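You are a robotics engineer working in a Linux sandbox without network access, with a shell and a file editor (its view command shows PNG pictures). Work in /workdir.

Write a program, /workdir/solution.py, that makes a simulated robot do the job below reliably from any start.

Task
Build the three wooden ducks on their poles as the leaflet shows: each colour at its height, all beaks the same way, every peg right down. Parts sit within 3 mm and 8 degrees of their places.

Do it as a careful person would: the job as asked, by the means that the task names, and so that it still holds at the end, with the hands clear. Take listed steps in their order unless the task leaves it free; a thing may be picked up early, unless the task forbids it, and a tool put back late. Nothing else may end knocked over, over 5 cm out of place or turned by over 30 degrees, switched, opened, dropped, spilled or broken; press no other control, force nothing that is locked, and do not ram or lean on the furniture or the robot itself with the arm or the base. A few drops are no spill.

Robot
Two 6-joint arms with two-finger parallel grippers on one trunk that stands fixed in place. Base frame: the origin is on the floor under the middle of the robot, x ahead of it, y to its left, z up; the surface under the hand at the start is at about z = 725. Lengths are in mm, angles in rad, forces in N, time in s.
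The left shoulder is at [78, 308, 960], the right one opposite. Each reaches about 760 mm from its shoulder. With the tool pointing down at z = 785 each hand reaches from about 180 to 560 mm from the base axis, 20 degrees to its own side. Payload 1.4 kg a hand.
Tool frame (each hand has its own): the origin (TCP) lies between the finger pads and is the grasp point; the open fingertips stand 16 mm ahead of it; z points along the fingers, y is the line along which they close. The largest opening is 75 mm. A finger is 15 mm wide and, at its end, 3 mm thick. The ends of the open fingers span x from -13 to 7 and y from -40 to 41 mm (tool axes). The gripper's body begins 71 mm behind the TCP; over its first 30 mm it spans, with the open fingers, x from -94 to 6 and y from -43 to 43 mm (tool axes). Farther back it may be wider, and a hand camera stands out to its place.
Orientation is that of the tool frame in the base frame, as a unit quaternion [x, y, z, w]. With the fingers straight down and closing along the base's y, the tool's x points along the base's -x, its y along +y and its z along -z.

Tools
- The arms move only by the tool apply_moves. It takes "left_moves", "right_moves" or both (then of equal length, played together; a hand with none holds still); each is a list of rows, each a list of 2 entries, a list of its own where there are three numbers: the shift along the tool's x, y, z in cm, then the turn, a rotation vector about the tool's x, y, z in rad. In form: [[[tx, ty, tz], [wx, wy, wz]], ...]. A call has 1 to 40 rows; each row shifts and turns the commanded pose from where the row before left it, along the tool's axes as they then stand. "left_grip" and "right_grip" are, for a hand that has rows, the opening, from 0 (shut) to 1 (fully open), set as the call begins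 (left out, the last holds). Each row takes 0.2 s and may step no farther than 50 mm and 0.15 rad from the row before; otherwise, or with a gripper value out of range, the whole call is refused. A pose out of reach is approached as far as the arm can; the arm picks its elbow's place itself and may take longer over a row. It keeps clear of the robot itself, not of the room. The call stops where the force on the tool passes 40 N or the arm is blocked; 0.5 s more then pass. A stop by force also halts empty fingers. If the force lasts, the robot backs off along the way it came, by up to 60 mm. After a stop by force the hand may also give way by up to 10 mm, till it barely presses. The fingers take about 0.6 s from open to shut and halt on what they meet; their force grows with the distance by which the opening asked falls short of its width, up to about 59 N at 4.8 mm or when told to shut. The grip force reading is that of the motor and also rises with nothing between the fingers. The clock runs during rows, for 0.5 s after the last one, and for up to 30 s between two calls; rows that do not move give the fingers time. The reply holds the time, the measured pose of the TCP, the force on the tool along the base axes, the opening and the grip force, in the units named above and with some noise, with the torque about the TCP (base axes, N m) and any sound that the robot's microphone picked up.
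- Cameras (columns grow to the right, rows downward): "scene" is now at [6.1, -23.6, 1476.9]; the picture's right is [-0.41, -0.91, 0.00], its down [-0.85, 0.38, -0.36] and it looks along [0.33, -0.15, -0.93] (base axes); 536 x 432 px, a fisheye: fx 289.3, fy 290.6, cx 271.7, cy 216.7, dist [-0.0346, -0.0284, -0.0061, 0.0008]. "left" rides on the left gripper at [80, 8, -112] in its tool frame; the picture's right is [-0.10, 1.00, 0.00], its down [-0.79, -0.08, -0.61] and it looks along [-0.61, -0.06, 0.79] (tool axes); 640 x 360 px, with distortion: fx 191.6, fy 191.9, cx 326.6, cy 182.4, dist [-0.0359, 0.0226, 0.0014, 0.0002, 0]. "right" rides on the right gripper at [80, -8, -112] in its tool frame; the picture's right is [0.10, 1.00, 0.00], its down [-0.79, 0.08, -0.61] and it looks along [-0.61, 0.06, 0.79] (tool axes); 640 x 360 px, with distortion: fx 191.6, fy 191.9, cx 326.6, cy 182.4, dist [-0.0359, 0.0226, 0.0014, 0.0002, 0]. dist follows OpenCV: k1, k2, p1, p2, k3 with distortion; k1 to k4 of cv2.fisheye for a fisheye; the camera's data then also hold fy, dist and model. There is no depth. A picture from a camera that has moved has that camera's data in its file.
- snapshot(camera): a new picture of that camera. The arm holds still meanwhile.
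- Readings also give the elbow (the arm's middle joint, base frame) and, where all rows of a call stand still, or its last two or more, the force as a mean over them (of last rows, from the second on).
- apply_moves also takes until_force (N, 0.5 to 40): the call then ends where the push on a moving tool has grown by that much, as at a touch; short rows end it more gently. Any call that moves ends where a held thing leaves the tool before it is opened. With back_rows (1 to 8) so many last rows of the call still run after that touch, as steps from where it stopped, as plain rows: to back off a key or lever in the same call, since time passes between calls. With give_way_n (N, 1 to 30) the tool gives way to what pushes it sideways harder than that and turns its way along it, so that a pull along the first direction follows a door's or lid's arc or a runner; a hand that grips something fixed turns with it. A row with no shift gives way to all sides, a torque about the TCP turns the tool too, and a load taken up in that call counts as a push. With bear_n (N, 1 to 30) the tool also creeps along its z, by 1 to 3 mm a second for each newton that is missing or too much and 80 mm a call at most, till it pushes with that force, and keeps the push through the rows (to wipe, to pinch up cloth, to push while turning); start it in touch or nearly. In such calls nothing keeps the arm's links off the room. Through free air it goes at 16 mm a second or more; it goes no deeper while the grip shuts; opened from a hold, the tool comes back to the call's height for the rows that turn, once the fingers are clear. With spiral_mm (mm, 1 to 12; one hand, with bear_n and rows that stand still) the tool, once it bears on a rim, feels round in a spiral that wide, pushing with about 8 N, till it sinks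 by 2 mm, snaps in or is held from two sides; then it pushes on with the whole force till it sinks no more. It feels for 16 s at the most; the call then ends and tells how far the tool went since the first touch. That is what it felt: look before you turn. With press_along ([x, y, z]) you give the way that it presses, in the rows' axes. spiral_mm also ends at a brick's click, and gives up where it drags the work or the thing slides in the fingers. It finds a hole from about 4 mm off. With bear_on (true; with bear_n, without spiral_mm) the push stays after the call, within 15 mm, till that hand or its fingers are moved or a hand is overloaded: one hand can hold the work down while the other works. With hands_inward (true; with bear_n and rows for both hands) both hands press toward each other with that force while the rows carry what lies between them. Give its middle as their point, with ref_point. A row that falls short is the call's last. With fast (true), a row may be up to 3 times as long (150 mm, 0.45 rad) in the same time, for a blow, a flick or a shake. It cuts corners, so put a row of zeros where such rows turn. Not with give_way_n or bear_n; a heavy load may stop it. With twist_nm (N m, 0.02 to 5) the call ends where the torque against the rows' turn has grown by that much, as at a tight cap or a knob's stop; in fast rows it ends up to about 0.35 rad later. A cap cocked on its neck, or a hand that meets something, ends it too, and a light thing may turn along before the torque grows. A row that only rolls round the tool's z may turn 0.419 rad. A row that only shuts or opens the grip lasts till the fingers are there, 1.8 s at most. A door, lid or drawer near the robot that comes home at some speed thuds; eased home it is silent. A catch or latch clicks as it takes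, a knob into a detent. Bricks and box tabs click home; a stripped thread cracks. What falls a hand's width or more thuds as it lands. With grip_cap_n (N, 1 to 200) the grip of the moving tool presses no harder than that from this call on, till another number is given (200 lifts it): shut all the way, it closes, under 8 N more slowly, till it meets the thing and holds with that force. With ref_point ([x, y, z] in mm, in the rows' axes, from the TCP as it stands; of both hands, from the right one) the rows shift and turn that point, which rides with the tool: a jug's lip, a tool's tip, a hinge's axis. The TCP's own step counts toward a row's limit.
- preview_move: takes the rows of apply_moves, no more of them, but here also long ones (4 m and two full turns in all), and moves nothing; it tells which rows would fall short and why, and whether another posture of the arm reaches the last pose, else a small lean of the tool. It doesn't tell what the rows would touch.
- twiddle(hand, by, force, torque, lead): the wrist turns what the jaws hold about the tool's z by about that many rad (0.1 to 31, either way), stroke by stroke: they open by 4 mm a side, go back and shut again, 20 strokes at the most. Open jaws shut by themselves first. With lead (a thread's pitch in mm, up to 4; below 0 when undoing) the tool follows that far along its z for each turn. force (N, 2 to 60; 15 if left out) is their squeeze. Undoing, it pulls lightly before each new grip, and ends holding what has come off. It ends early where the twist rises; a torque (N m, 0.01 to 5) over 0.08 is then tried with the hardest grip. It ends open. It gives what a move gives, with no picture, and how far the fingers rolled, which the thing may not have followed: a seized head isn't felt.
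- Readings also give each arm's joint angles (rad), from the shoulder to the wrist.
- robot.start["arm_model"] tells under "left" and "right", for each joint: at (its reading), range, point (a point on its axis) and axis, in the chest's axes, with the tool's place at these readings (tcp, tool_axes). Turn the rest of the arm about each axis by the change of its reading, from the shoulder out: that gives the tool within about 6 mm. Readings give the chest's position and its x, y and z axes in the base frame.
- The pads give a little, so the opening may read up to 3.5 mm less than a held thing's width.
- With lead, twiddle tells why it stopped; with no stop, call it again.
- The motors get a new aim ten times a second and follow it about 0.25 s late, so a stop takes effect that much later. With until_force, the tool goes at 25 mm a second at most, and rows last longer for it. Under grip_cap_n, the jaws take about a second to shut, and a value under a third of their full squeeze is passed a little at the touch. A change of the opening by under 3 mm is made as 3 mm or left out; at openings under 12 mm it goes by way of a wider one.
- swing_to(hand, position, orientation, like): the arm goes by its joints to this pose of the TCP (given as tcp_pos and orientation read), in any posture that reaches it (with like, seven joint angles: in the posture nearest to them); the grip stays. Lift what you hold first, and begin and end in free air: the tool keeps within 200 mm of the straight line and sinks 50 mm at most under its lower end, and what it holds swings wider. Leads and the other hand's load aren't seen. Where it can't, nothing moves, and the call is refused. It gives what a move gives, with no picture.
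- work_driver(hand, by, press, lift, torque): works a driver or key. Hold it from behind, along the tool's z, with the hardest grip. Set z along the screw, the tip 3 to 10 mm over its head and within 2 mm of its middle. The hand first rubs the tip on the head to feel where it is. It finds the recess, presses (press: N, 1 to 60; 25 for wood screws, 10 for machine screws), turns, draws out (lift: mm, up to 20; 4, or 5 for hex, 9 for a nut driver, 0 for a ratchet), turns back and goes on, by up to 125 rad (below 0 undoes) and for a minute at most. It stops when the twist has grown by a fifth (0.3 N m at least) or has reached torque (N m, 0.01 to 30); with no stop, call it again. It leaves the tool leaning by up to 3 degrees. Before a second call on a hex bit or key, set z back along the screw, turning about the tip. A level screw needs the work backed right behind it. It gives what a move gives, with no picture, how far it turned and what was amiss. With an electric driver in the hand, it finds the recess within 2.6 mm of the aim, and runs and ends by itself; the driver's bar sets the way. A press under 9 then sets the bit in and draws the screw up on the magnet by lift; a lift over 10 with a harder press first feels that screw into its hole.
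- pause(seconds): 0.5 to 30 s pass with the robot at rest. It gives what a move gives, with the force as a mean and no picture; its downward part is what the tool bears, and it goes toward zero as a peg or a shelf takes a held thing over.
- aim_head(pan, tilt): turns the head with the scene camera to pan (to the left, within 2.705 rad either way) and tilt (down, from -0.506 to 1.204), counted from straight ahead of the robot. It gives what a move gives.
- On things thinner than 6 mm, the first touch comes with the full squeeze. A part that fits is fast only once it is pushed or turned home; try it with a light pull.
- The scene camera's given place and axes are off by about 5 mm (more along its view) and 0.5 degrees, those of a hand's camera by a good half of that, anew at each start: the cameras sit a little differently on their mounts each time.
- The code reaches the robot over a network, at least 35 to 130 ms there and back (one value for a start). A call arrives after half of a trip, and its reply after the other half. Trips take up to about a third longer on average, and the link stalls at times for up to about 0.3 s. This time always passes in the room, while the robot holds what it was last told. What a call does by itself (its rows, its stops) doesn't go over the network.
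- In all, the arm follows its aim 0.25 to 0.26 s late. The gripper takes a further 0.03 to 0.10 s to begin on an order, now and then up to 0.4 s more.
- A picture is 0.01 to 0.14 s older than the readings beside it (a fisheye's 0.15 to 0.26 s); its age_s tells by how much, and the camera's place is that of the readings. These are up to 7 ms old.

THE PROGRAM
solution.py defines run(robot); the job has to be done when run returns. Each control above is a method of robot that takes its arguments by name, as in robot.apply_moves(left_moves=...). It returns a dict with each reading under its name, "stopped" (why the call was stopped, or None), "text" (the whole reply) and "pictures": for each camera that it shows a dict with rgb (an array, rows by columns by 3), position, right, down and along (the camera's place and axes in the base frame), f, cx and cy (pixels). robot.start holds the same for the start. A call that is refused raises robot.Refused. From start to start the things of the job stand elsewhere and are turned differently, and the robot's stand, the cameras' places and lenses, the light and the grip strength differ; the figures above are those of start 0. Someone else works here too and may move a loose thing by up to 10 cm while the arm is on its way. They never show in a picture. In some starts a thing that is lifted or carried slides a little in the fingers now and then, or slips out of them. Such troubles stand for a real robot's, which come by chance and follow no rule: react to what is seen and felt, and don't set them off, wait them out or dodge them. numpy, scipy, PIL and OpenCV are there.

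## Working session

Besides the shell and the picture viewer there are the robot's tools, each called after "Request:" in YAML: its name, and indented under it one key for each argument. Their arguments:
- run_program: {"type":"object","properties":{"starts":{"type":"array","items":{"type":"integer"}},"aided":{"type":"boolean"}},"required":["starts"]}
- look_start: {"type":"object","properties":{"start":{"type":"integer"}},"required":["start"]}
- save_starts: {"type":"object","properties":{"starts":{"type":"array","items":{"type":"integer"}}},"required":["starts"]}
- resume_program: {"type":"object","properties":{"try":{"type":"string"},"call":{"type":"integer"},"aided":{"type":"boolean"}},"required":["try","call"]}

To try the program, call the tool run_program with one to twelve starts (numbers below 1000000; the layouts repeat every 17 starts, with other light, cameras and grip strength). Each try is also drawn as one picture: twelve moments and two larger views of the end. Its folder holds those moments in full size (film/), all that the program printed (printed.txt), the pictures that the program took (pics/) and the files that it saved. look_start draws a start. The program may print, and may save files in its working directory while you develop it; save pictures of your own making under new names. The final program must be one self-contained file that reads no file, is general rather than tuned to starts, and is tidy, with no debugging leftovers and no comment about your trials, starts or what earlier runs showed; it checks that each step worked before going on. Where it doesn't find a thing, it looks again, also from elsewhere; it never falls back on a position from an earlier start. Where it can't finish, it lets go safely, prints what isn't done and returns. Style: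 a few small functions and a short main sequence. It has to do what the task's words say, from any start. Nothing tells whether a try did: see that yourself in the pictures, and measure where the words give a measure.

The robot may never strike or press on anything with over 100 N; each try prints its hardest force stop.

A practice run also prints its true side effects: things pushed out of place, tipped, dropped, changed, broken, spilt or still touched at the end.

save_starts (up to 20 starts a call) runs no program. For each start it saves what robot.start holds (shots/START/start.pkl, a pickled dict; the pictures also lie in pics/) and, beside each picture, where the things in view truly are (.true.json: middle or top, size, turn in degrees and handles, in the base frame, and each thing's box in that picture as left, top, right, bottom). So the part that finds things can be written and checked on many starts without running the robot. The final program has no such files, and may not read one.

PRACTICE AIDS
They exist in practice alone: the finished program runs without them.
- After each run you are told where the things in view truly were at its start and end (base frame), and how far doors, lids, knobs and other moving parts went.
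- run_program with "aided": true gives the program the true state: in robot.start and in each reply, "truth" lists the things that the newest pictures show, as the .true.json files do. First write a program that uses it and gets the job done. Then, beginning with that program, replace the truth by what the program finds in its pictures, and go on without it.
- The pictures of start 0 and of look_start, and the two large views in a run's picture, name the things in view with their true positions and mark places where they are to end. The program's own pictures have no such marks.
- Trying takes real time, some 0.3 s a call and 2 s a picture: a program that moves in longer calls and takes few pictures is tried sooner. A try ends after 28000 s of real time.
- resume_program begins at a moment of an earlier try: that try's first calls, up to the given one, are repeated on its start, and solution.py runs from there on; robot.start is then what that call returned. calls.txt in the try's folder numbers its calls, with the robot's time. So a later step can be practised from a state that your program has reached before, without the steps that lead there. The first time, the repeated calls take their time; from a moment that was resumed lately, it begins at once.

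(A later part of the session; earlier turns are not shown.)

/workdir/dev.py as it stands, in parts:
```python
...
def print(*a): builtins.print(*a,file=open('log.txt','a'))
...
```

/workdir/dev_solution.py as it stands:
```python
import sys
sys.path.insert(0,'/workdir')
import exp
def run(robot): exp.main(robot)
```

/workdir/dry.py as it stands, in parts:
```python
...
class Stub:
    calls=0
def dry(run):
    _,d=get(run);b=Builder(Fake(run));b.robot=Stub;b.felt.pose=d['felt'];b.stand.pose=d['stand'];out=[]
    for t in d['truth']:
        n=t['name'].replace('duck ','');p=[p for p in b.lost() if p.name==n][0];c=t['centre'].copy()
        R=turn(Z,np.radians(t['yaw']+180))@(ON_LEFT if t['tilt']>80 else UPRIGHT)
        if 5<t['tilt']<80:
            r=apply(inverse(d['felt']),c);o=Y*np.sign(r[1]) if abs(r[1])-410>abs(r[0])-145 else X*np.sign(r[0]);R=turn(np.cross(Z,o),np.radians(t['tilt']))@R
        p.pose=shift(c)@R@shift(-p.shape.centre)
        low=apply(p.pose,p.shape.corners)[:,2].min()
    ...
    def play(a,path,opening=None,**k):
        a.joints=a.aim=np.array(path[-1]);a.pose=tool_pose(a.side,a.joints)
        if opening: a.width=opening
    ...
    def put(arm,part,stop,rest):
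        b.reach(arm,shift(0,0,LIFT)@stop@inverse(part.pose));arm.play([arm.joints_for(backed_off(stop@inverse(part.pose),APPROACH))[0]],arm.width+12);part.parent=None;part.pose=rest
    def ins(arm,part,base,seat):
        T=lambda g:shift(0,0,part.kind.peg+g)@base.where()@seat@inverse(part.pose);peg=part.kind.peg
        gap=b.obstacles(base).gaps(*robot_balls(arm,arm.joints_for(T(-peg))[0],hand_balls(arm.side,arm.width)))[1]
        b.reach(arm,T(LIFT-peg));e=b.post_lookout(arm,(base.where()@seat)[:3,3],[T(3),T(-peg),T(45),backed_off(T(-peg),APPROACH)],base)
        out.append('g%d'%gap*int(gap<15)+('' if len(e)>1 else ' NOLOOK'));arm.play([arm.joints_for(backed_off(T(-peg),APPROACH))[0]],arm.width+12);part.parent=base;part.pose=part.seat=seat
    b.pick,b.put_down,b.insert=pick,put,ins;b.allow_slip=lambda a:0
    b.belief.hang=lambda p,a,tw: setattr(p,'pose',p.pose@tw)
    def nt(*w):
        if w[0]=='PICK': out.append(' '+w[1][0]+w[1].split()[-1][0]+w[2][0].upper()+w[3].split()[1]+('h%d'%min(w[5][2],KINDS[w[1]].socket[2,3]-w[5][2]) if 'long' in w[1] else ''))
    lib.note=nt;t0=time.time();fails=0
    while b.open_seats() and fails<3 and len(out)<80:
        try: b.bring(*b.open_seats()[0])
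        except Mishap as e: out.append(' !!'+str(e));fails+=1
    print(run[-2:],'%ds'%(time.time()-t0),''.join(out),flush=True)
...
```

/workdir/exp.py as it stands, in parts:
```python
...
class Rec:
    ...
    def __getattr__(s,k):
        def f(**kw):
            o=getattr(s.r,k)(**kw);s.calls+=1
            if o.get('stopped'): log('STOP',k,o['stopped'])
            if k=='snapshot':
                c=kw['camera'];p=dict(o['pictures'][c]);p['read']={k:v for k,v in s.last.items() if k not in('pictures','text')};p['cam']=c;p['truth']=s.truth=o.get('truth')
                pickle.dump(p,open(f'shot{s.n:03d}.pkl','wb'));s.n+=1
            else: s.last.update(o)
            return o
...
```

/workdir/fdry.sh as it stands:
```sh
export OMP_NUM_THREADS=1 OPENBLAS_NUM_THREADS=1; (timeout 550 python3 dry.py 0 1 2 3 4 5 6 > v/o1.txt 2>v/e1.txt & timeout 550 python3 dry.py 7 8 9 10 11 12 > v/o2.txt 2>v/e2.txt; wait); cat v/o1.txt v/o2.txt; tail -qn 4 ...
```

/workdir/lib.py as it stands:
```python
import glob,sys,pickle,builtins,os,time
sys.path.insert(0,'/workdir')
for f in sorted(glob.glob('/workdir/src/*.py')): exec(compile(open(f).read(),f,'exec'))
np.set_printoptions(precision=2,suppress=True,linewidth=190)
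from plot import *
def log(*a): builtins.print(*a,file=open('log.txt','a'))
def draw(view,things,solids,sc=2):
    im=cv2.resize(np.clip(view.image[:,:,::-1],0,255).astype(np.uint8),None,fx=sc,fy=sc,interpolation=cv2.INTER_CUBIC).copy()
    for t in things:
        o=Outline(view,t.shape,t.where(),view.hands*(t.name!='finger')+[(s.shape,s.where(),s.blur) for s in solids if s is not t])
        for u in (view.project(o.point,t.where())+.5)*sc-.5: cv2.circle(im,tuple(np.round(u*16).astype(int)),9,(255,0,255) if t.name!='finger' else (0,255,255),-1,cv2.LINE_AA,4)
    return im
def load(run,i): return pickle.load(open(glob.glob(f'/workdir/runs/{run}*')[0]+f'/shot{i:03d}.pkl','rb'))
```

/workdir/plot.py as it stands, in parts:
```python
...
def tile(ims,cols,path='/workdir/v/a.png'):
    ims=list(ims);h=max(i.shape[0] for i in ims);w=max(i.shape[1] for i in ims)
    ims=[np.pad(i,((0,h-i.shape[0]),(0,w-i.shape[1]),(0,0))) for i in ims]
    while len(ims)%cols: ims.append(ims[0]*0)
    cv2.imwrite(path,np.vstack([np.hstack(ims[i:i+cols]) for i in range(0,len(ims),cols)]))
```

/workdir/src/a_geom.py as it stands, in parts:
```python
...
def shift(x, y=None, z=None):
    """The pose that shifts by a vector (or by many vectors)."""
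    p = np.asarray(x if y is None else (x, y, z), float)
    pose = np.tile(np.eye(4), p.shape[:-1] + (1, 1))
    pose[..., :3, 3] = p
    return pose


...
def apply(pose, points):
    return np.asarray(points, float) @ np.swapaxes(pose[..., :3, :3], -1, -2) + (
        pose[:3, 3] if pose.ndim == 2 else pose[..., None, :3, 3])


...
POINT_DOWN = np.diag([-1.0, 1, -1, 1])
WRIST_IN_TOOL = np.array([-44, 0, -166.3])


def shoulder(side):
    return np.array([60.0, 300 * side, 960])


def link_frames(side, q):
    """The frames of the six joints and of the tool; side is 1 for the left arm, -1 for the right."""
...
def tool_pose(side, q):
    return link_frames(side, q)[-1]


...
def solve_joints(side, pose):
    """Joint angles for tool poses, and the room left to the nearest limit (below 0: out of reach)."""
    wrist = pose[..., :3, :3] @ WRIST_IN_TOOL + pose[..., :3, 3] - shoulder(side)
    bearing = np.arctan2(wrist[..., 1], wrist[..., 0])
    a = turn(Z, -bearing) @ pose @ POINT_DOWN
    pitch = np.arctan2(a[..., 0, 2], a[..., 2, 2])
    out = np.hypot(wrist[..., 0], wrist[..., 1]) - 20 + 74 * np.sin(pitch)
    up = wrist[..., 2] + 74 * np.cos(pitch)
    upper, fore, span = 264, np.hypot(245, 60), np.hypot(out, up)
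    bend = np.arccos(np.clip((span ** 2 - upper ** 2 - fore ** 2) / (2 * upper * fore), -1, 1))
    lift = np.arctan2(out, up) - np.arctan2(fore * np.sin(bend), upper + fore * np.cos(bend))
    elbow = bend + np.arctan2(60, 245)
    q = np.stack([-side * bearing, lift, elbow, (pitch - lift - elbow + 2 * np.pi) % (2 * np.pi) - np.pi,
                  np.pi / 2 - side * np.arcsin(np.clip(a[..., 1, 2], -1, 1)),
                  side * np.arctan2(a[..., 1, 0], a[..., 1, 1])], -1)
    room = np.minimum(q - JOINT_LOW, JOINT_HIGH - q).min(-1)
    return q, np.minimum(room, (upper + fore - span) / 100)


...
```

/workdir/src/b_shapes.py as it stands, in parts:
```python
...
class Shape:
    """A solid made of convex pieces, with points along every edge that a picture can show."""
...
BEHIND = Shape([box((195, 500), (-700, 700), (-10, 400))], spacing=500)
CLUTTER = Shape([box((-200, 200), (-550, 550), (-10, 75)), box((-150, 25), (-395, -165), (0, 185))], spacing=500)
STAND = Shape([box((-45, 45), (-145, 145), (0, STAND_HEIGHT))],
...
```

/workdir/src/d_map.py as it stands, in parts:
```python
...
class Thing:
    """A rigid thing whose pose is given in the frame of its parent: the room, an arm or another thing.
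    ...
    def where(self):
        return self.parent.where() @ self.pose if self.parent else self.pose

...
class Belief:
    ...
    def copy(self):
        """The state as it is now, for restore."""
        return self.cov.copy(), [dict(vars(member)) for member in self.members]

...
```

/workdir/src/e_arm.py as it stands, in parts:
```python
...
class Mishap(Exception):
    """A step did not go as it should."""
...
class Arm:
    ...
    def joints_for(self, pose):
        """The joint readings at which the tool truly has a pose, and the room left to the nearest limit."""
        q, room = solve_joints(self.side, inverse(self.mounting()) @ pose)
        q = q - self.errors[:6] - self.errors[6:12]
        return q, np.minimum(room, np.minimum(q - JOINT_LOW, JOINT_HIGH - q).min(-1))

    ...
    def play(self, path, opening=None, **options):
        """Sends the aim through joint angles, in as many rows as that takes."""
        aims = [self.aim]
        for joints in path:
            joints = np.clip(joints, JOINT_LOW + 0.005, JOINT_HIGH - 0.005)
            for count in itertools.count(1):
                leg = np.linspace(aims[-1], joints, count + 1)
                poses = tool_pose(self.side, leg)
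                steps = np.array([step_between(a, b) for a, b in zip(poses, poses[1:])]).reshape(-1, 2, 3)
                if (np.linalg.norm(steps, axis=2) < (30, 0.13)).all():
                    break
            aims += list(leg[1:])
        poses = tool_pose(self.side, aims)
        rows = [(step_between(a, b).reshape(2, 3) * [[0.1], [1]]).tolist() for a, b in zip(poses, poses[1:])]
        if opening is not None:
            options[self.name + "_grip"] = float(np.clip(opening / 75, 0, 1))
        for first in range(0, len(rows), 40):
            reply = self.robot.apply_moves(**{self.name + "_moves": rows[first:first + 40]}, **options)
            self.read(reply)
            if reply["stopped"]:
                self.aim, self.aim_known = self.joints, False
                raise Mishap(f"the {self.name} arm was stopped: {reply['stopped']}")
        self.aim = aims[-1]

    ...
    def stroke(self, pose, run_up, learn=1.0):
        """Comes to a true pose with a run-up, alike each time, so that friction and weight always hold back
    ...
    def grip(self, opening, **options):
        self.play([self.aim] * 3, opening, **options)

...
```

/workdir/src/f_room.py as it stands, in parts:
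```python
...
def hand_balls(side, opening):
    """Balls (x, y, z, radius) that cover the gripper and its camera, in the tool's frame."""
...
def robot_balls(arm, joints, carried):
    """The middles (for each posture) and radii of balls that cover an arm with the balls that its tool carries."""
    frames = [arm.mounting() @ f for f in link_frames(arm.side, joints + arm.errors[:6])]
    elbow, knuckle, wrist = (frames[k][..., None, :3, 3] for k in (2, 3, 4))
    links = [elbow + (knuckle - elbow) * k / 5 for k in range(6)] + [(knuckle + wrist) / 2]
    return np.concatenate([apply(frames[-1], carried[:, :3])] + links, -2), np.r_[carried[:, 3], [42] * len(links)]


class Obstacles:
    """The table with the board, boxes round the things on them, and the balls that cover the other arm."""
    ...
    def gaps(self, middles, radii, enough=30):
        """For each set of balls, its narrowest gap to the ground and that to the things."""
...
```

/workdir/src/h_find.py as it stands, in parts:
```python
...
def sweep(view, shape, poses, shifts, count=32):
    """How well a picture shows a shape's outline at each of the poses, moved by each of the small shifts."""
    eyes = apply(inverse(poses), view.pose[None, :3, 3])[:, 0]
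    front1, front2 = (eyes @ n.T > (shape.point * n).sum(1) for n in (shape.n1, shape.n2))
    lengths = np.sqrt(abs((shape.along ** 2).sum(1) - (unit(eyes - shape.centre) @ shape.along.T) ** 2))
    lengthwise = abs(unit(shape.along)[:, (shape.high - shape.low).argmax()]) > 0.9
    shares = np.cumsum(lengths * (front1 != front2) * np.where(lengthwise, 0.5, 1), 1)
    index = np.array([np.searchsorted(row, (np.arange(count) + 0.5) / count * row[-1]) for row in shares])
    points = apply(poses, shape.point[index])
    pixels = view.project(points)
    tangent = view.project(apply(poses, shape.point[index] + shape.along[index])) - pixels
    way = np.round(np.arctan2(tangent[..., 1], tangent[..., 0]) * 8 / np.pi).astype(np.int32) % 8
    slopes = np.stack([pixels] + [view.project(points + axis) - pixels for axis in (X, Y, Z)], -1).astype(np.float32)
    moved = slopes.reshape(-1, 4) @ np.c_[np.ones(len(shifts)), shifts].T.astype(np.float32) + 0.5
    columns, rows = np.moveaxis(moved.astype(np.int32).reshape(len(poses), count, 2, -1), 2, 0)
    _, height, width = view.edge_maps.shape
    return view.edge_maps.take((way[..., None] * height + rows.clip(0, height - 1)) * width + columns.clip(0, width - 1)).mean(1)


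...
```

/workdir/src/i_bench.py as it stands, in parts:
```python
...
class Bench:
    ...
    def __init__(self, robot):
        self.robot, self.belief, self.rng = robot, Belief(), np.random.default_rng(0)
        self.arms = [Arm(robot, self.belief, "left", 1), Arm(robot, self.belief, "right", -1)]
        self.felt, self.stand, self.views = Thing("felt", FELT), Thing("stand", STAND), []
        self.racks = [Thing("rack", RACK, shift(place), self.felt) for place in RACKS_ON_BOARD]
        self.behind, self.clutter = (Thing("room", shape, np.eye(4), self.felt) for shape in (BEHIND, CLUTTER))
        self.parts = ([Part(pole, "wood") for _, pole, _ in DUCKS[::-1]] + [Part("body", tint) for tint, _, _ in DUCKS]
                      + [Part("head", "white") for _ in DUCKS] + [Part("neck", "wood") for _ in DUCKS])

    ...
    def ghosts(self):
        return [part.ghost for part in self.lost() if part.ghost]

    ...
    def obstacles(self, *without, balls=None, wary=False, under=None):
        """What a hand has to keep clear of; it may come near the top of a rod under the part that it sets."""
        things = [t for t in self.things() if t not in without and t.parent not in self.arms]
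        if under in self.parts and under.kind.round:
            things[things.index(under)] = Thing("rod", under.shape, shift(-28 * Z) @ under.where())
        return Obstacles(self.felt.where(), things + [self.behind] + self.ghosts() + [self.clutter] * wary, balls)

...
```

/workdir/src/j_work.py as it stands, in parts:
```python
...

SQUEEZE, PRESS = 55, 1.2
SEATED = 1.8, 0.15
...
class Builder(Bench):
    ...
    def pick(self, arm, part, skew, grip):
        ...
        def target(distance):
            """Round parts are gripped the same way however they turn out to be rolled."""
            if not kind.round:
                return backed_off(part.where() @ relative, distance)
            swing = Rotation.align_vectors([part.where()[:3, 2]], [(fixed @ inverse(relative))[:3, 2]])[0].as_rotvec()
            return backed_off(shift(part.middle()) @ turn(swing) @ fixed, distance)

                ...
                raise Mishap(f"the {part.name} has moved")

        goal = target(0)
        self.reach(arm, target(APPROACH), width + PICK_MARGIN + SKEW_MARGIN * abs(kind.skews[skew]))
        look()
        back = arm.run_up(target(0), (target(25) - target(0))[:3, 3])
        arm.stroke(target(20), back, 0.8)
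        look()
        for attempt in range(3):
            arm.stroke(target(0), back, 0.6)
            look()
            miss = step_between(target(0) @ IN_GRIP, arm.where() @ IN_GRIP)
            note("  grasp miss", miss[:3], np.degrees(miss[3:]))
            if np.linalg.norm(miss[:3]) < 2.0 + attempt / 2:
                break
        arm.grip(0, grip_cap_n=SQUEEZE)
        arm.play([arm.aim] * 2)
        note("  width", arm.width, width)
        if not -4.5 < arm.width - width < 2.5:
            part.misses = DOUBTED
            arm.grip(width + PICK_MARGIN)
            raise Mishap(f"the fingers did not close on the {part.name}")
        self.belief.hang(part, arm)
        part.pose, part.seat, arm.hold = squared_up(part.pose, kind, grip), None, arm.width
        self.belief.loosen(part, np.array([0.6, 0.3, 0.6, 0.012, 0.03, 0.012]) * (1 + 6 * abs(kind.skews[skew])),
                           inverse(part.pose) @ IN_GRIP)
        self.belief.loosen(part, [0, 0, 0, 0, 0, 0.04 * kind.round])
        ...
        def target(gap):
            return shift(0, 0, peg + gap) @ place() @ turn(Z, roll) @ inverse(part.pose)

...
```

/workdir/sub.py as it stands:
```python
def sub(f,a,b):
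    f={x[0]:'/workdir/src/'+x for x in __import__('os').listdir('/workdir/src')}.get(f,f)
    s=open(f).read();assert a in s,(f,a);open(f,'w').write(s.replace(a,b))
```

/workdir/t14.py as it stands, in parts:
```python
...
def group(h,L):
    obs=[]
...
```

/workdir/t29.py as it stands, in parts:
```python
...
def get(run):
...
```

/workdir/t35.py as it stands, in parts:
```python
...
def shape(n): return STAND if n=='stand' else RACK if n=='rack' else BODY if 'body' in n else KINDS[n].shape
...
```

```bash
cd /workdir; cp dev_solution.py solution.py; cat > t37.py <<'E'
from lib import *
import re
o=pickle.load(open(glob.glob('runs/031*/probe.pkl')[0],'rb'))
rows=[]
for side,a,q,t in o:
    m=re.search(r'short: row ([\d, ]+)',t);bad=[int(v) for v in re.findall(r'\d+',m.group(1))] if m else []
    why='other' if 'other arm' in t else 'body' if 'body' in t else t[:60] if bad else ''
    P=np.linspace(a,q,9)
    for k in range(1,9):
        if k in bad: rows.append((side,P[k],why,float(re.search(r'short by ([\d.]+)',t).group(1))));break
        rows.append((side,P[k],'',0))
print(len(rows),set(r[2] for r in rows))
def pts(side,q):
    F=link_frames(side,q);m=np.array([1,side,1])
    return np.array([F[2][:3,3],apply(F[2],np.array([0,0,60.])),F[3][:3,3],F[4][:3,3],F[6][:3,3]])*m
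if __name__=='__main__':
  B=sorted([r for r in rows if r[2]],key=lambda r:r[1][0])
  for s,q,w,d in B[::2]: print(s,w,'%3d'%d,q[:5],*pts(s,q).round().astype(int))
  print('ok, near')
  for s,q,w,d in sorted([r for r in rows if not r[2]],key=lambda r:np.hypot(*pts(r[0],r[1])[:,:2].T).min())[:25]: print(s,q[:5],*pts(s,q).round().astype(int))
E
python3 t37.py
```

```text
4719 {'', 'body', 'other'}
-1 body  12 [ 0.14 -0.22  2.55  0.75  2.45] [  22  305 1217] [  62  300 1261] [ 239  275 1094] [ 244  274 1020] [227 399 902]
-1 body   5 [0.21 0.52 2.26 1.14 2.02] [ 207  268 1190] [ 261  256 1211] [348 237 983] [297 248 930] [203 371 854]
-1 body  18 [0.31 0.19 2.9  0.07 2.29] [ 127  278 1219] [ 184  260 1222] [196 256 977] [195 257 903] [208 394 801]
-1 body  38 [0.34 0.13 2.89 0.05 1.33] [ 111  282 1222] [ 168  262 1229] [196 252 986] [201 250 912] [220 246 741]
-1 body   6 [0.36 0.99 2.05 1.3  2.25] [ 286  216 1104] [ 342  195 1110] [364 187 867] [300 211 840] [196 347 827]
-1 body  10 [ 0.38 -0.15  2.7   0.39  0.49] [  42  307 1221] [  88  289 1255] [ 216  237 1052] [230 232 980] [188 111 864]
1 body  18 [ 0.41 -0.02  2.48  1.1   2.31] [  74  294 1224] [ 117  275 1262] [ 259  214 1072] [ 231  226 1004] [186 353 897]
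-1 body  13 [ 0.43 -0.4   2.68  0.8   1.78] [ -14  334 1204] [  21  318 1249] [ 190  240 1089] [ 194  238 1015] [201 226 843]
1 body  17 [ 0.45 -0.4   2.64  0.79  1.41] [ -14  336 1203] [  20  320 1250] [ 192  236 1097] [ 199  232 1024] [192 159 868]
-1 body  14 [ 0.52  1.07  2.74 -1.    2.59] [ 278  176 1088] [ 319  153 1051] [188 227 858] [209 215 788] [295 355 736]
1 body  27 [0.52 1.22 2.01 1.23 1.9 ] [ 292  166 1050] [ 344  136 1044] [325 147 800] [263 183 782] [181 333 768]
-1 body   5 [0.61 0.77 2.24 1.36 2.4 ] [ 227  183 1149] [ 276  148 1157] [301 131 914] [244 171 889] [196 336 883]
-1 body  14 [0.63 0.4  2.59 0.57 2.31] [ 158  228 1204] [ 206  193 1213] [236 171 970] [212 189 903] [195 318 790]
1 body   3 [0.67 0.6  2.3  1.3  2.07] [ 193  195 1178] [ 238  159 1192] [285 123 955] [234 162 918] [207 327 875]
1 body   9 [0.73 0.24 2.6  0.93 2.22] [ 122  245 1216] [ 165  207 1234] [ 219  159 1000] [187 187 940] [201 343 867]
-1 body  13 [0.8  0.5  2.35 1.17 2.17] [ 163  195 1192] [ 203  154 1209] [252 104 974] [212 145 927] [222 308 874]
1 body  46 [ 0.82  0.55  2.66 -0.87  1.55] [ 168  184 1185] [ 209  140 1180] [197 153 936] [234 114 885] [275  19 747]
-1 body  23 [0.85 1.14 1.99 1.16 2.29] [ 232  105 1070] [ 272   60 1070] [274  57 825] [229 108 795] [197 274 763]
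-1 body  20 [0.87 0.7  2.09 0.7  1.22] [ 184  155 1161] [ 220  112 1182] [274  48 951] [257  68 882] [182 116 734]
-1 body  21 [0.88 0.27 2.49 0.83 2.14] [ 118  230 1214] [ 153  188 1237] [ 211  118 1009] [191 143 942] [192 275 833]
-1 body  10 [0.92 0.45 2.31 1.09 2.27] [ 142  193 1198] [ 176  149 1220] [231  77 992] [201 116 936] [204 270 860]
-1 body  30 [0.94 0.01 2.47 0.47 1.22] [  74  281 1224] [ 102  242 1261] [ 190  122 1066] [198 111 993] [198  82 824]
-1 body  29 [0.96 0.4  2.36 0.74 1.89] [ 131  199 1203] [ 163  154 1225] [216  79 998] [201 100 929] [235 209 799]
1 body   8 [ 0.99  0.47  2.7  -0.02  2.7 ] [ 136  183 1196] [ 168  133 1194] [165 138 949] [165 138 875] [274 258 817]
-1 body  10 [1.02 0.13 2.38 1.31 2.43] [  89  254 1222] [ 114  212 1257] [ 190   89 1060] [ 166  128 1002] [212 281 937]
-1 body  33 [1.04 1.1  2.03 1.19 2.88] [ 189   79 1079] [ 220   28 1079] [221  25 834] [187  84 806] [277 230 803]
-1 body   7 [1.06 0.52 2.18 0.99 2.15] [ 134  167 1189] [ 160  120 1214] [211  28 993] [192  62 930] [233 203 839]
-1 body  37 [1.07 0.16 2.49 0.52 1.87] [  89  247 1221] [ 115  200 1249] [ 171   98 1034] [170 100 960] [232 163 812]
-1 body   4 [1.13 0.65 2.25 0.75 2.68] [ 136  137 1170] [ 161   84 1184] [185  31 946] [170  64 882] [264 194 821]
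1 body   4 [ 1.15 -0.04  2.59  1.23  2.26] [  64  292 1224] [  84  247 1258] [ 140  120 1055] [122 160 995] [189 302 924]
1 body  15 [1.16 1.05 1.94 1.3  2.56] [ 158   71 1092] [ 182   17 1101] [197 -18 859] [170  44 828] [235 202 807]
-1 body   9 [1.17 0.85 1.77 1.31 2.21] [ 146  100 1135] [ 166   52 1165] [214 -61 953] [194 -13 901] [261 134 842]
-1 body  10 [1.17 0.94 1.97 0.24 2.52] [ 150   85 1116] [ 173   31 1130] [194 -20 891] [194 -20 817] [339  50 756]
-1 body  13 [ 1.18 -0.1   2.63  1.14  2.67] [  58  305 1223] [  77  260 1257] [ 130  130 1056] [115 165 993] [211 270 896]
1 body  62 [1.2  0.58 2.15 0.06 1.45] [ 119  146 1181] [ 139   95 1205] [174   4 980] [184 -20 910] [205 -44 741]
-1 body  70 [ 1.22  0.92  1.95 -1.19  1.19] [ 139   84 1119] [ 159   29 1135] [182 -32 899] [ 207 -101  891] [ 174 -262  841]
-1 body  65 [1.22 0.96 1.72 1.19 2.82] [ 141   78 1111] [ 159   27 1137] [196 -74 917] [179 -28 862] [290  88 800]
-1 body  22 [1.24 0.64 2.48 0.47 2.62] [ 117  131 1171] [ 136   74 1172] [138  70 927] [127 101 861] [230 220 790]
-1 body  22 [ 1.25  0.61  2.62 -1.02  2.71] [ 114  137 1176] [ 133   80 1170] [125 102 926] [144  46 882] [309  83 850]
-1 body  55 [1.26 0.61 2.36 0.72 2.35] [ 112  137 1176] [ 130   81 1187] [143  41 945] [131  78 882] [257 172 811]
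-1 body  29 [1.28 0.54 2.4  0.65 2.63] [ 104  151 1187] [ 121   95 1199] [135  48 959] [126  79 892] [277 154 857]
-1 body  17 [ 1.29  1.11  1.55 -0.67  2.81] [ 130   53 1077] [ 145    2 1105] [ 176 -107  888] [ 194 -172  857] [ 355 -151  800]
-1 body  39 [1.3  1.53 1.93 1.13 2.76] [136  27 971] [151 -28 952] [130  46 720] [111 117 711] [259 199 740]
-1 body  52 [ 1.32  1.7   0.85 -0.89  1.95] [131  27 927] [143 -21 960] [ 177 -154  758] [ 196 -225  751] [ 329 -333  736]
-1 body  65 [ 1.33  1.39  1.29 -1.25  2.53] [ 128   28 1007] [ 141  -24 1033] [ 166 -128  813] [ 184 -200  823] [ 324 -300  827]
-1 body  70 [ 1.33  0.4   2.36 -0.39  2.13] [  89  181 1203] [ 102  127 1226] [123  39 998] [135 -11 945] [233 -58 811]
1 body  50 [1.35 0.22 2.56 0.28 2.33] [  77  225 1218] [  89  170 1239] [ 109   84 1011] [110  78 937] [249 118 844]
-1 body  39 [1.36 1.15 0.96 1.33 2.24] [ 114   44 1067] [ 121   14 1118] [ 164 -191  991] [ 160 -169  921] [219 -83 784]
-1 body  54 [1.37 1.38 0.51 0.35 1.55] [ 115   26 1010] [ 119    8 1067] [ 165 -220  990] [ 176 -277  944] [ 239 -390  830]
-1 body  77 [ 1.39  1.07  1.78 -0.04  2.48] [ 105   52 1086] [ 115   -4 1103] [127 -74 869] [132 -98 799] [292 -99 737]
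-1 body  61 [1.4  0.82 1.97 0.92 2.54] [  95   90 1141] [ 105   35 1161] [118 -48 931] [112  -9 869] [266  51 822]
-1 body 148 [ 1.41  1.1   1.57 -0.75  1.86] [ 101   48 1079] [ 110   -5 1107] [ 128 -115  888] [ 139 -183  863] [ 175 -332  784]
-1 body  56 [1.42 1.05 1.34 1.08 2.24] [  97   54 1091] [ 104   10 1132] [ 129 -155  953] [ 126 -131  883] [256 -75 786]
-1 body  23 [1.43 0.26 2.64 0.1  2.78] [  72  214 1215] [  80  157 1230] [ 89  97 993] [ 90  86 920] [254 130 890]
-1 body  43 [1.46 0.82 1.72 0.41 2.41] [  83   88 1140] [  89   38 1173] [104 -98 970] [ 106 -112  898] [243 -78 800]
-1 body  90 [ 1.46  0.7   2.61 -1.26  2.38] [  80  110 1161] [  86   51 1151] [ 82  93 910] [ 89  28 875] [247 -33 844]
-1 body 126 [ 1.54  1.2   1.39 -0.71  2.67] [  67   34 1055] [  69  -17 1087] [  72 -146  878] [  74 -216  855] [ 205 -323  824]
ok, near
-1 [1.55 0.3  2.09 0.65 2.09] [  62  203 1213] [  63  160 1254] [  66   -9 1076] [  66  -17 1003] [187 -34 882]
-1 [1.53 0.32 2.09 0.56 2.63] [  64  197 1211] [  66  153 1251] [  72  -11 1069] [ 73 -24 996] [207   3 892]
-1 [ 1.53  0.85  1.48 -0.59  2.7 ] [  70   82 1134] [  72   41 1178] [  80 -137 1009] [  83 -210  996] [ 253 -235  996]
-1 [ 1.45 -0.07  1.77  0.71  2.68] [  60  299 1223] [  61  292 1283] [  91   50 1252] [  97    2 1196] [ 238  -22 1100]
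1 [1.42 1.06 1.02 1.21 2.52] [  98   52 1088] [ 103   23 1140] [ 135 -188 1020] [ 133 -177  947] [ 270 -103  873]
1 [ 1.42  0.03  2.61 -0.52  1.99] [  64  272 1224] [  72  220 1253] [  90  103 1038] [  99   41 1000] [201 -47 893]
-1 [ 1.45 -0.14  2.76 -0.75  2.2 ] [  58  318 1221] [  64  266 1252] [  79  143 1040] [  88   73 1019] [205 -26 941]
-1 [ 1.4   0.81  1.43 -0.45  2.75] [  96   92 1142] [ 103   56 1190] [ 136 -134 1038] [ 148 -206 1023] [ 305 -250  967]
-1 [ 1.4  -0.14  2.22  0.81  2.22] [  57  316 1222] [  62  287 1274] [  99   77 1153] [ 102   59 1081] [212  89 953]
-1 [ 1.37  0.09  2.46 -0.92  2.16] [  68  257 1223] [  78  209 1257] [ 105   74 1053] [ 119    2 1049] [ 267  -86 1049]
-1 [ 1.37  1.37  0.6  -0.39  2.03] [ 117   27 1012] [ 122    4 1067] [ 167 -217  970] [ 182 -289  970] [ 292 -414  925]
-1 [ 1.36  0.14  2.18 -0.09  1.97] [  72  245 1222] [  80  205 1266] [ 118   29 1099] [ 130  -28 1054] [ 203 -114  924]
-1 [ 1.53  0.63  1.37 -0.2   2.66] [  68  126 1174] [  69  101 1229] [  79 -122 1128] [  82 -194 1112] [ 248 -225 1080]
-1 [ 1.34  0.29  2.31 -0.42  2.05] [  81  208 1213] [  93  158 1244] [ 122   34 1035] [135 -26 993] [260 -93 895]
-1 [1.39 0.8  1.06 1.33 2.68] [  97   94 1144] [ 100   77 1201] [ 141 -154 1132] [ 141 -151 1058] [268 -89 961]
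-1 [1.33 0.17 2.31 0.96 2.57] [  75  237 1220] [  86  191 1257] [ 121   45 1063] [116  66 992] [272 118 941]
-1 [ 1.39  0.49  1.94 -0.31  2.43] [  86  159 1193] [  94  114 1232] [ 124  -44 1047] [ 135 -106 1009] [ 270 -154  913]
-1 [ 1.37  0.64  1.85 -0.65  1.95] [  96  126 1172] [ 106   79 1208] [ 135  -66 1012] [ 150 -136  992] [ 273 -242  937]
-1 [1.32 1.37 0.79 0.1  2.22] [ 129   30 1013] [ 137   -2 1063] [ 188 -200  927] [ 202 -255  880] [ 348 -291  796]
-1 [1.32 1.49 0.47 0.75 1.86] [131  26 982] [ 136    4 1037] [ 193 -216  945] [ 201 -246  878] [ 302 -283  744]
-1 [ 1.33 -0.09  2.02 -0.08  2.42] [  59  304 1223] [  64  284 1279] [ 120   61 1193] [ 137   -8 1173] [ 274  -83 1099]
-1 [ 1.55 -0.37  2.43  0.9   2.59] [  58  376 1206] [  59  348 1259] [  64  132 1144] [  64  118 1072] [ 229  119 1021]
-1 [ 1.31 -0.04  1.79  0.82  2.71] [  62  292 1224] [  65  282 1283] [ 126   49 1241] [ 137   10 1179] [ 277   20 1080]
1 [ 1.3  -0.02  2.31  0.32  2.77] [  64  285 1224] [  75  247 1269] [ 125   70 1108] [ 135   33 1045] [ 300   78 1023]
1 [ 1.29  0.98  1.49 -0.02  2.44] [ 125   70 1108] [ 138   25 1146] [ 180 -122  954] [ 193 -167  897] [ 353 -165  836]
```

```bash
cd /workdir; cat > t38.py <<'E'
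from t37 import *
from scipy.optimize import differential_evolution
Q=np.array([r[1] for r in rows]);S=np.array([r[0] for r in rows]);bad=np.array([r[2]=='body' for r in rows]);oth=np.array([r[2]=='other' for r in rows]);short=np.array([r[3] for r in rows])
def balls(side,q):
    F=link_frames(side,q);hb=hand_balls(side,75);hb=hb[(hb[:,3]>10)|(hb[:,2]>10)]
    sh,el,kn,wr=(F[k][...,None,:3,3] for k in(1,2,3,4));top=apply(F[2],np.array([[50,0,60.]]))
    L=[sh+(el-sh)*k/5 for k in(3,4,5)]+[top+(kn-top)*k/5 for k in range(6)]+[(kn+wr)/2]
    return np.concatenate([apply(F[6],hb[:,:3])]+L,-2)*[1,side,1],np.r_[hb[:,3],[42]*len(L)]
B=np.zeros((len(Q),)+balls(1,Q[:1])[0].shape[1:])
for s in(1,-1): B[S==s],rad=balls(s,Q[S==s])
keep=(B[...,0]-rad).min(1)<200;keep&=B[:,:,0].min(1)<260
print(keep.sum(),bad.sum(),(bad&keep).sum(),oth.sum())
def gap(p,B):
    g=1e9
    for a,c,b in np.reshape(p,(-1,3)): g=np.minimum(g,(np.linalg.norm(np.maximum(np.stack([B[...,0]-a,abs(B[...,1])-c,B[...,2]-b],-1),0),axis=-1)-rad).min(1))
    return g
use=np.flatnonzero(~oth&(bad|(gap([170,400,1080],B)<10)));Bu=B[use];Bu=Bu;print(len(use))
f=lambda p:(np.logaddexp(0,np.where(bad[use],1,-1)*gap(p,Bu)/4)*np.where(bad[use],3,1)).sum()
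r=differential_evolution(f,[(40,200),(0,420),(850,1100)]*2,maxiter=25,popsize=7,seed=1,polish=False);print(r.x,r.fun)
g=gap(r.x,B);print('bad',np.sort(g[bad])[-15:]);print('ok',np.sort(g[~bad&~oth])[:60:3])
for i in np.argsort(-g*bad)[:6]: print(g[i].round(),short[i],Q[i],*pts(S[i],Q[i]).round())
for i in np.flatnonzero(oth): print('other',short[i],Q[i],*pts(S[i],Q[i]).round())
for q in ([1.32,1.12,.73,.74,2.6,.93],[1.31,1.13,.8,.7,2.59,.91],[1.24,.98,1.31,.24,2.08,.56]): print(gap(r.x,balls(1,np.array([q]))[0]))
E
timeout 550 python3 t38.py
```

```text
4719 {'', 'body', 'other'}
4719 113 113 1
4701
[164.02 385.89 868.9   67.45 372.91 957.14] 238.7276006305726
bad [-1.73 -1.73 -1.73 -1.73 -1.73 -1.73  0.82  7.57  9.28 12.24 16.05 22.99 28.61 30.04 39.31]
ok [-35.   -17.   -13.75 -12.78  -9.42  -7.76  -6.79  -4.63  -2.39  -1.38  -0.54   0.13   0.93   1.66   2.23   3.     4.65   4.82   5.43   6.55]
39.0 12.0 [ 0.14 -0.22  2.55  0.75  2.45  0.26] [  22.  305. 1217.] [  62.  300. 1261.] [ 239.  275. 1094.] [ 244.  274. 1020.] [227. 399. 902.]
30.0 4.0 [ 0.66 -0.65  2.44  1.1   2.54  0.92] [ -52.  386. 1169.] [ -42.  378. 1228.] [ 148.  232. 1176.] [ 163.  221. 1105.] [239. 311. 979.]
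29.0 10.0 [1.02 0.13 2.38 1.31 2.43 0.24] [  89.  254. 1222.] [ 114.  212. 1257.] [ 190.   89. 1060.] [ 166.  128. 1002.] [212. 281. 937.]
23.0 3.0 [ 0.46 -0.54  2.67  1.09  2.44 -0.11] [ -43.  352. 1187.] [ -15.  337. 1237.] [ 171.  245. 1106.] [ 165.  248. 1032.] [176. 387. 932.]
16.0 4.0 [ 1.15 -0.04  2.59  1.23  2.26 -0.38] [  64.  292. 1224.] [  84.  247. 1258.] [ 140.  120. 1055.] [122. 160. 995.] [189. 302. 924.]
12.0 2.0 [0.53 0.32 2.33 1.3  2.38 0.41] [ 150.  248. 1210.] [ 196.  221. 1238.] [ 294.  164. 1021.] [248. 191. 970.] [198. 345. 913.]
other 39.0 [ 1.53  1.02  0.61  1.36  2.79 -1.37] [  70.   55. 1098.] [  70.   52. 1158.] [  80. -192. 1145.] [  80. -204. 1072.] [ 251. -191. 1053.]
[1.17]
[3.37]
[-3.77]
```

```bash
cd /workdir; sed -i '/^f=lambda/,$d' t38.py; cat > t39.py <<'E'
from t38 import *
p=[164.02,385.89,868.9,67.45,372.91,957.14];g=gap(p,B);nh=len(rad)-10
def own(side,q,B):
    F=link_frames(side,q);a,b=F[1][...,:3,3]*[1,side,1],F[2][...,:3,3]*[1,side,1];seg=a[:,None]+(b-a)[:,None]*np.linspace(0,1,12)[:,None]
    return (np.linalg.norm(B[:,:nh,None]-seg[:,None],axis=-1).min(2)-rad[:nh]).min(1)
o=np.zeros(len(Q))
for s in(1,-1): o[S==s]=own(s,Q[S==s],B[S==s])
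print(np.c_[g,o,short][bad&(g>-3)&(abs(g+1.73)>.01)]);print(np.sort(o[~bad])[:30])
for q in ([1.32,1.12,.73,.74,2.6,.93],[1.31,1.13,.8,.7,2.59,.91],[1.34,1.1,.72,.89,2.56,.96],[1.24,.98,1.31,.24,2.08,.56],[1.18,1.51,.27,.91,2.15,.95],[1.426,.789,.696,.73,2.381,.88]):
    b=balls(1,np.array([q]))[0][0];e=np.array([gap(p,np.tile(x,(1,len(rad),1)))[0]+rad.max()-r for x,r in zip(b,rad)]);print(e.min().round(1),e.argmin()-nh,b[e.argmin()].round(),*pts(1,np.array(q)).round())
E
python3 t39.py
```

```text
4719 {'', 'other', 'body'}
4719 113 113 1
4701
[[ 16.06  41.76   4.  ]
 [ 23.    32.59   3.  ]
 [  9.28  10.34  18.  ]
 [ 28.61  27.34  10.  ]
 [  7.57  35.78   6.  ]
 [ 30.04  40.37   4.  ]
 [ 39.31  29.57  12.  ]
 [  0.83 161.19   9.  ]
 [ -2.97 110.57   2.  ]
 [ 12.25  26.25   2.  ]]
[34.06 39.93 41.93 48.04 48.35 51.51 51.52 52.2  52.8  53.97 54.26 54.39 55.45 55.54 55.95 56.02 56.47 58.85 59.47 62.05 62.15 62.9  63.11 63.65 66.04 66.94 67.   67.87 67.91 67.92]
1.2 -1 [ 186. -220.  866.] [ 124.   50. 1075.] [ 128.   34. 1133.] [ 186. -194. 1065.] [ 196. -231. 1002.] [ 326. -238.  890.]
3.4 -1 [ 188. -209.  843.] [ 127.   50. 1073.] [ 132.   30. 1129.] [ 191. -192. 1043.] [ 201. -227.  978.] [ 329. -228.  863.]
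-13.4 -1 [ 165. -202.  876.] [ 118.   51. 1080.] [ 122.   37. 1138.] [ 176. -194. 1077.] [ 183. -224. 1010.] [ 306. -224.  889.]
-3.8 -1 [ 181. -141.  806.] [ 138.   74. 1107.] [ 151.   36. 1152.] [ 210. -138.  991.] [ 224. -178.  930.] [ 301. -215.  781.]
19.7 0 [128. 135. 970.] [168.  38. 976.] [ 173.   26. 1035.] [ 264. -195.  984.] [ 276. -225.  917.] [ 350. -245.  763.]
73.1 0 [  79.  169. 1072.] [  90.   95. 1146.] [  89.  100. 1206.] [ 124. -142. 1227.] [ 133. -200. 1182.] [ 243. -280. 1076.]
```

```bash
cd /workdir; python3 - <<'E'
from sub import sub
sub('b','''CLUTTER = Shape(''','''ROOM = Shape([box((-300, 178), (-400, 400), (0, 883)), box((-300, 80), (-387, 387), (0, 971))]
             + [box((-300, 1000), (700 * side, 900 * side), (0, 1500)) for side in (1, -1)], spacing=2000)
CLUTTER = Shape(''')
sub('i','''        self.behind, self.clutter = (Thing("room", shape, np.eye(4), self.felt) for shape in (BEHIND, CLUTTER))
''','''        self.bounds = [Thing("trunk and sides", ROOM, np.eye(4)), Thing("leaflet", BEHIND, np.eye(4), self.felt)]
        self.clutter = Thing("clutter", CLUTTER, np.eye(4), self.felt)
''')
sub('i',"things + [self.behind] + self.ghosts()","things + self.bounds + self.ghosts()")
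sub('e','''            if reply["stopped"]:
                self.aim, self.aim_known = self.joints, False
                raise Mishap(f"the {self.name} arm was stopped: {reply['stopped']}")
''','''            if reply["stopped"] or "out of reach" in reply["text"] or abs(self.joints - aims[first:][:41][-1]).max() > 0.15:
                self.aim, self.aim_known = self.joints, False
                raise Mishap(f"the {self.name} arm did not get there: {reply['stopped'] or 'it fell short'}")
''')
sub('e','''        q = q - self.errors[:6] - self.errors[6:12]
        return q, np.minimum(room, np.minimum(q - JOINT_LOW, JOINT_HIGH - q).min(-1))''','''        q = q - self.errors[:6] - self.errors[6:12]
        return q, np.minimum(room, np.minimum(q - JOINT_LOW, JOINT_HIGH - q).min(-1))''')
sub('a','''    room = np.minimum(q - JOINT_LOW, JOINT_HIGH - q).min(-1)
    return q, np.minimum(room, (upper + fore - span) / 100)
''','''    along = np.stack([np.sin(lift) * np.cos(bearing), np.sin(lift) * np.sin(bearing), np.cos(lift)], -1)[..., None, :]
    hand = apply(pose, HAND_ENDS) - shoulder(side)
    folded = np.linalg.norm(hand - along * np.clip((hand * along).sum(-1, keepdims=True), 0, upper), axis=-1).min(-1)
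    return q, np.min([(q - JOINT_LOW).min(-1), (JOINT_HIGH - q).min(-1), (upper + fore - span) / 100, (folded - 100) / 100], 0)
''')
sub('a','''WRIST_IN_TOOL = np.array([-44, 0, -166.3])
''','''WRIST_IN_TOOL = np.array([-44, 0, -166.3])
HAND_ENDS = np.array([(0, 0, 0), (83, 0, -116), (-80, 0, -76)])
''')
sub('a','''"""Joint angles for tool poses, and the room left to the nearest limit (below 0: out of reach)."""''','''"""Joint angles for tool poses, and the room left to the nearest limit or to the arm itself (below 0: out of reach)."""''')
sub('h',"for axis in (X, Y, Z)], -1).astype(np.float32)","for axis in (X, Y, Z)], -1).clip(-1e4, 1e4).astype(np.float32)")
sub('j','''                break
        arm.grip(0, grip_cap_n=SQUEEZE)
        arm.play([arm.aim] * 2)
''','''                break
        else:
            raise Mishap(f"the fingers did not get to the {part.name}")
        arm.grip(0, grip_cap_n=TOUCH)
        arm.grip(0, grip_cap_n=SQUEEZE)
''')
sub('j','''        for attempt in range(3):
            arm.stroke(target(0), back, 0.6)''','''        for attempt in range(5):
            arm.stroke(target(0), back, 0.6)''')
sub('j',"SQUEEZE, PRESS = 55, 1.2","TOUCH, SQUEEZE, PRESS = 7, 55, 1.2")
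sub('exp.py',"            if o.get('stopped'): log('STOP',k,o['stopped'])","""            if o.get('stopped'): log('STOP',k,o['stopped'])
            for l in o.get('text','').split('\\n') if k!='snapshot' else ():
                if not l.startswith(('time_s','left_','right_','chest','head pan')) and 'joints allow' not in l: log('TEXT',s.calls,l[:200])""")
E
cat > t40.py <<'E'
from t38 import *
ob=Obstacles(shift(2000,0,0),[Thing('r',ROOM,np.eye(4))]);g=np.zeros(len(Q));room=g.copy()
class A:
    errors=np.zeros(18)
    def mounting(s): return np.eye(4)
for s in(1,-1):
    a=A();a.side=s;g[S==s]=ob.gaps(*robot_balls(a,Q[S==s],hand_balls(s,75)))[1];room[S==s]=solve_joints(s,tool_pose(s,Q[S==s]))[1]
ok=(g>3)&(room>0.04);print(bad.sum(),(ok&bad).sum(),(~ok&~bad).sum(),len(ok));print(np.c_[g,room,short][ok&bad])
E
python3 t40.py; sed -i 's/^def dry(run):/def dry(run):\n    lib.ROOM=ROOM/' dry.py; bash fdry.sh
```

```text
4719 {'', 'other', 'body'}
4719 113 113 1
4701
113 0 134 4719
[]
  File "/workdir/src/d_map.py", line 81, in spin
    self.cov[thing.slot] = link @ self.cov[thing.slot]
                           ~~~~~^~~~~~~~~~~~~~~~~~~~~~
ValueError: matmul: Input operand 1 has a mismatch in its core dimension 0, with gufunc signature (n?,k),(k,m?)->(n?,m?) (size 48 is different from 6)
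  File "/workdir/src/d_map.py", line 81, in spin
    self.cov[thing.slot] = link @ self.cov[thing.slot]
                           ~~~~~^~~~~~~~~~~~~~~~~~~~~~
ValueError: matmul: Input operand 1 has a mismatch in its core dimension 0, with gufunc signature (n?,k),(k,m?)->(n?,m?) (size 48 is different from 6)
```

```bash
cd /workdir; sed -i 's/b.belief.hang=lambda p,a,tw/b.belief.spin=lambda p,tw/' dry.py; bash fdry.sh
```

```text
20 56s  spR0.4 mpR0.1 lpR0.2h57 rbL2.5 rbR0.1 bbR3.0 bbL0.4 ybL3.9 ybL0.2 nnR0.2 nnR0.8g13 nnR4.9 nnL0.7 hhL0.8 hhL3.6 hhR2.1g0 hhL4.9 hhR0.4
17 36s  spR0.5 !!the right arm finds no clear way spR0.5 mpR0.1 lpR0.2h57 rbL1.3 bbL2.6 bbL0.1 ybL2.5 ybR1.0 nnR0.2 nnR0.7g13 nnR0.7 hhL1.4 hhL3.8 hhR2.1g0 hhL2.3 hhR0.4
18 25s  spL1.1 mpR0.1 lpR0.2h57 rbL2.9 rbL0.5 bbL2.7 bbL0.3 ybL2.9 ybL0.4 nnL0.2 nnR0.7g13 nnR1.3 hhL0.4 hhL3.7 hhR2.2g-1 hhL2.5 hhL0.6
19 40s  spR0.5 mpR0.1 lpR0.2h57 rbR4.7 rbL1.5 bbL2.9 bbL0.5 ybL2.9 ybL0.4 nnL0.2 nnR0.7g13 nnR0.7 hhL0.7 hhL3.8 hhR2.1g0 hhL2.5 hhL0.4
21 25s  spR0.4 mpR0.1 lpR0.2h57 rbL2.9 rbL0.4 bbR2.7 bbR0.3 NOLOOK ybR3.2 ybL0.1 nnR0.5 nnR0.7g13 nnR1.8 hhL1.1 hhL3.6 hhR2.1g0 hhL2.5 hhR0.5
23 22s  spL0.4 mpL0.1 lpL0.2h57 rbL0.7 bbR1.4 ybL1.0 nnL0.2 nnR0.7g13 nnL1.3 hhL0.6 hhL1.1 hhL2.1 hhL0.4
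24 36s  spR0.5 mpR0.1 lpR0.2h57 rbL2.6 rbR0.2 bbL2.7 bbL0.2 ybL3.0 ybL0.5 nnR0.3 nnR1.4g13 nnR0.9 hhL0.8 hhR2.6g-1 hhL2.5 hhR0.4
26 39s  spR0.5 mpR0.1 lpR0.2h57 rbL0.7 bbL2.3 bbR0.7 ybL1.4 nnL0.2 nnR0.7g13 nnR0.2 hhL0.8 hhL2.3 hhR0.8 hhL1.9 hhL0.4
27 47s  spR0.5 mpR0.1 lpR0.2h57 rbR3.0 rbL0.5 bbL2.8 bbL0.3 ybL2.6 ybL0.1 nnL0.2 nnR1.1g13 nnR1.0 hhL2.1 hhL0.4 hhL3.8 hhR2.1g0 hhL4.1 hhR1.1
28 28s  spR0.5 mpR0.1 lpR0.2h57 rbL5.1 rbL2.1 bbR4.0 bbL1.1 ybL3.9 ybL0.5 nnL0.2 nnR0.7g13 nnR0.6 hhL0.7 hhL2.6g-1 hhL2.4 hhL0.4
29 89s  spR0.5 !!the right arm finds no clear way spR0.5 mpR0.1 lpR0.2h57 rbL2.2 rbL0.7 bbR1.1 ybR2.6 nnR0.2 nnR0.7g13 nnR0.3 hhL0.9 hhL4.1 hhR2.1g0 hhL4.1 hhR0.4
31 50s  spL0.9 mpR0.1 lpR0.2h57 rbL4.3 rbL1.9 bbL2.8 bbL0.4 ybL2.8 ybL0.4 nnL0.2 nnR0.7g13 nnR0.4 hhL0.7 hhL3.7 hhR2.2g0 hhL3.4 hhL0.4
32 32s  spR0.6 mpR0.1 lpR0.2h57 rbL1.1 bbL3.3 bbR0.9 ybL0.8 nnL0.2 nnR0.7g13 nnR0.4 hhL0.7 hhL2.4 hhR0.9 hhL1.9
```

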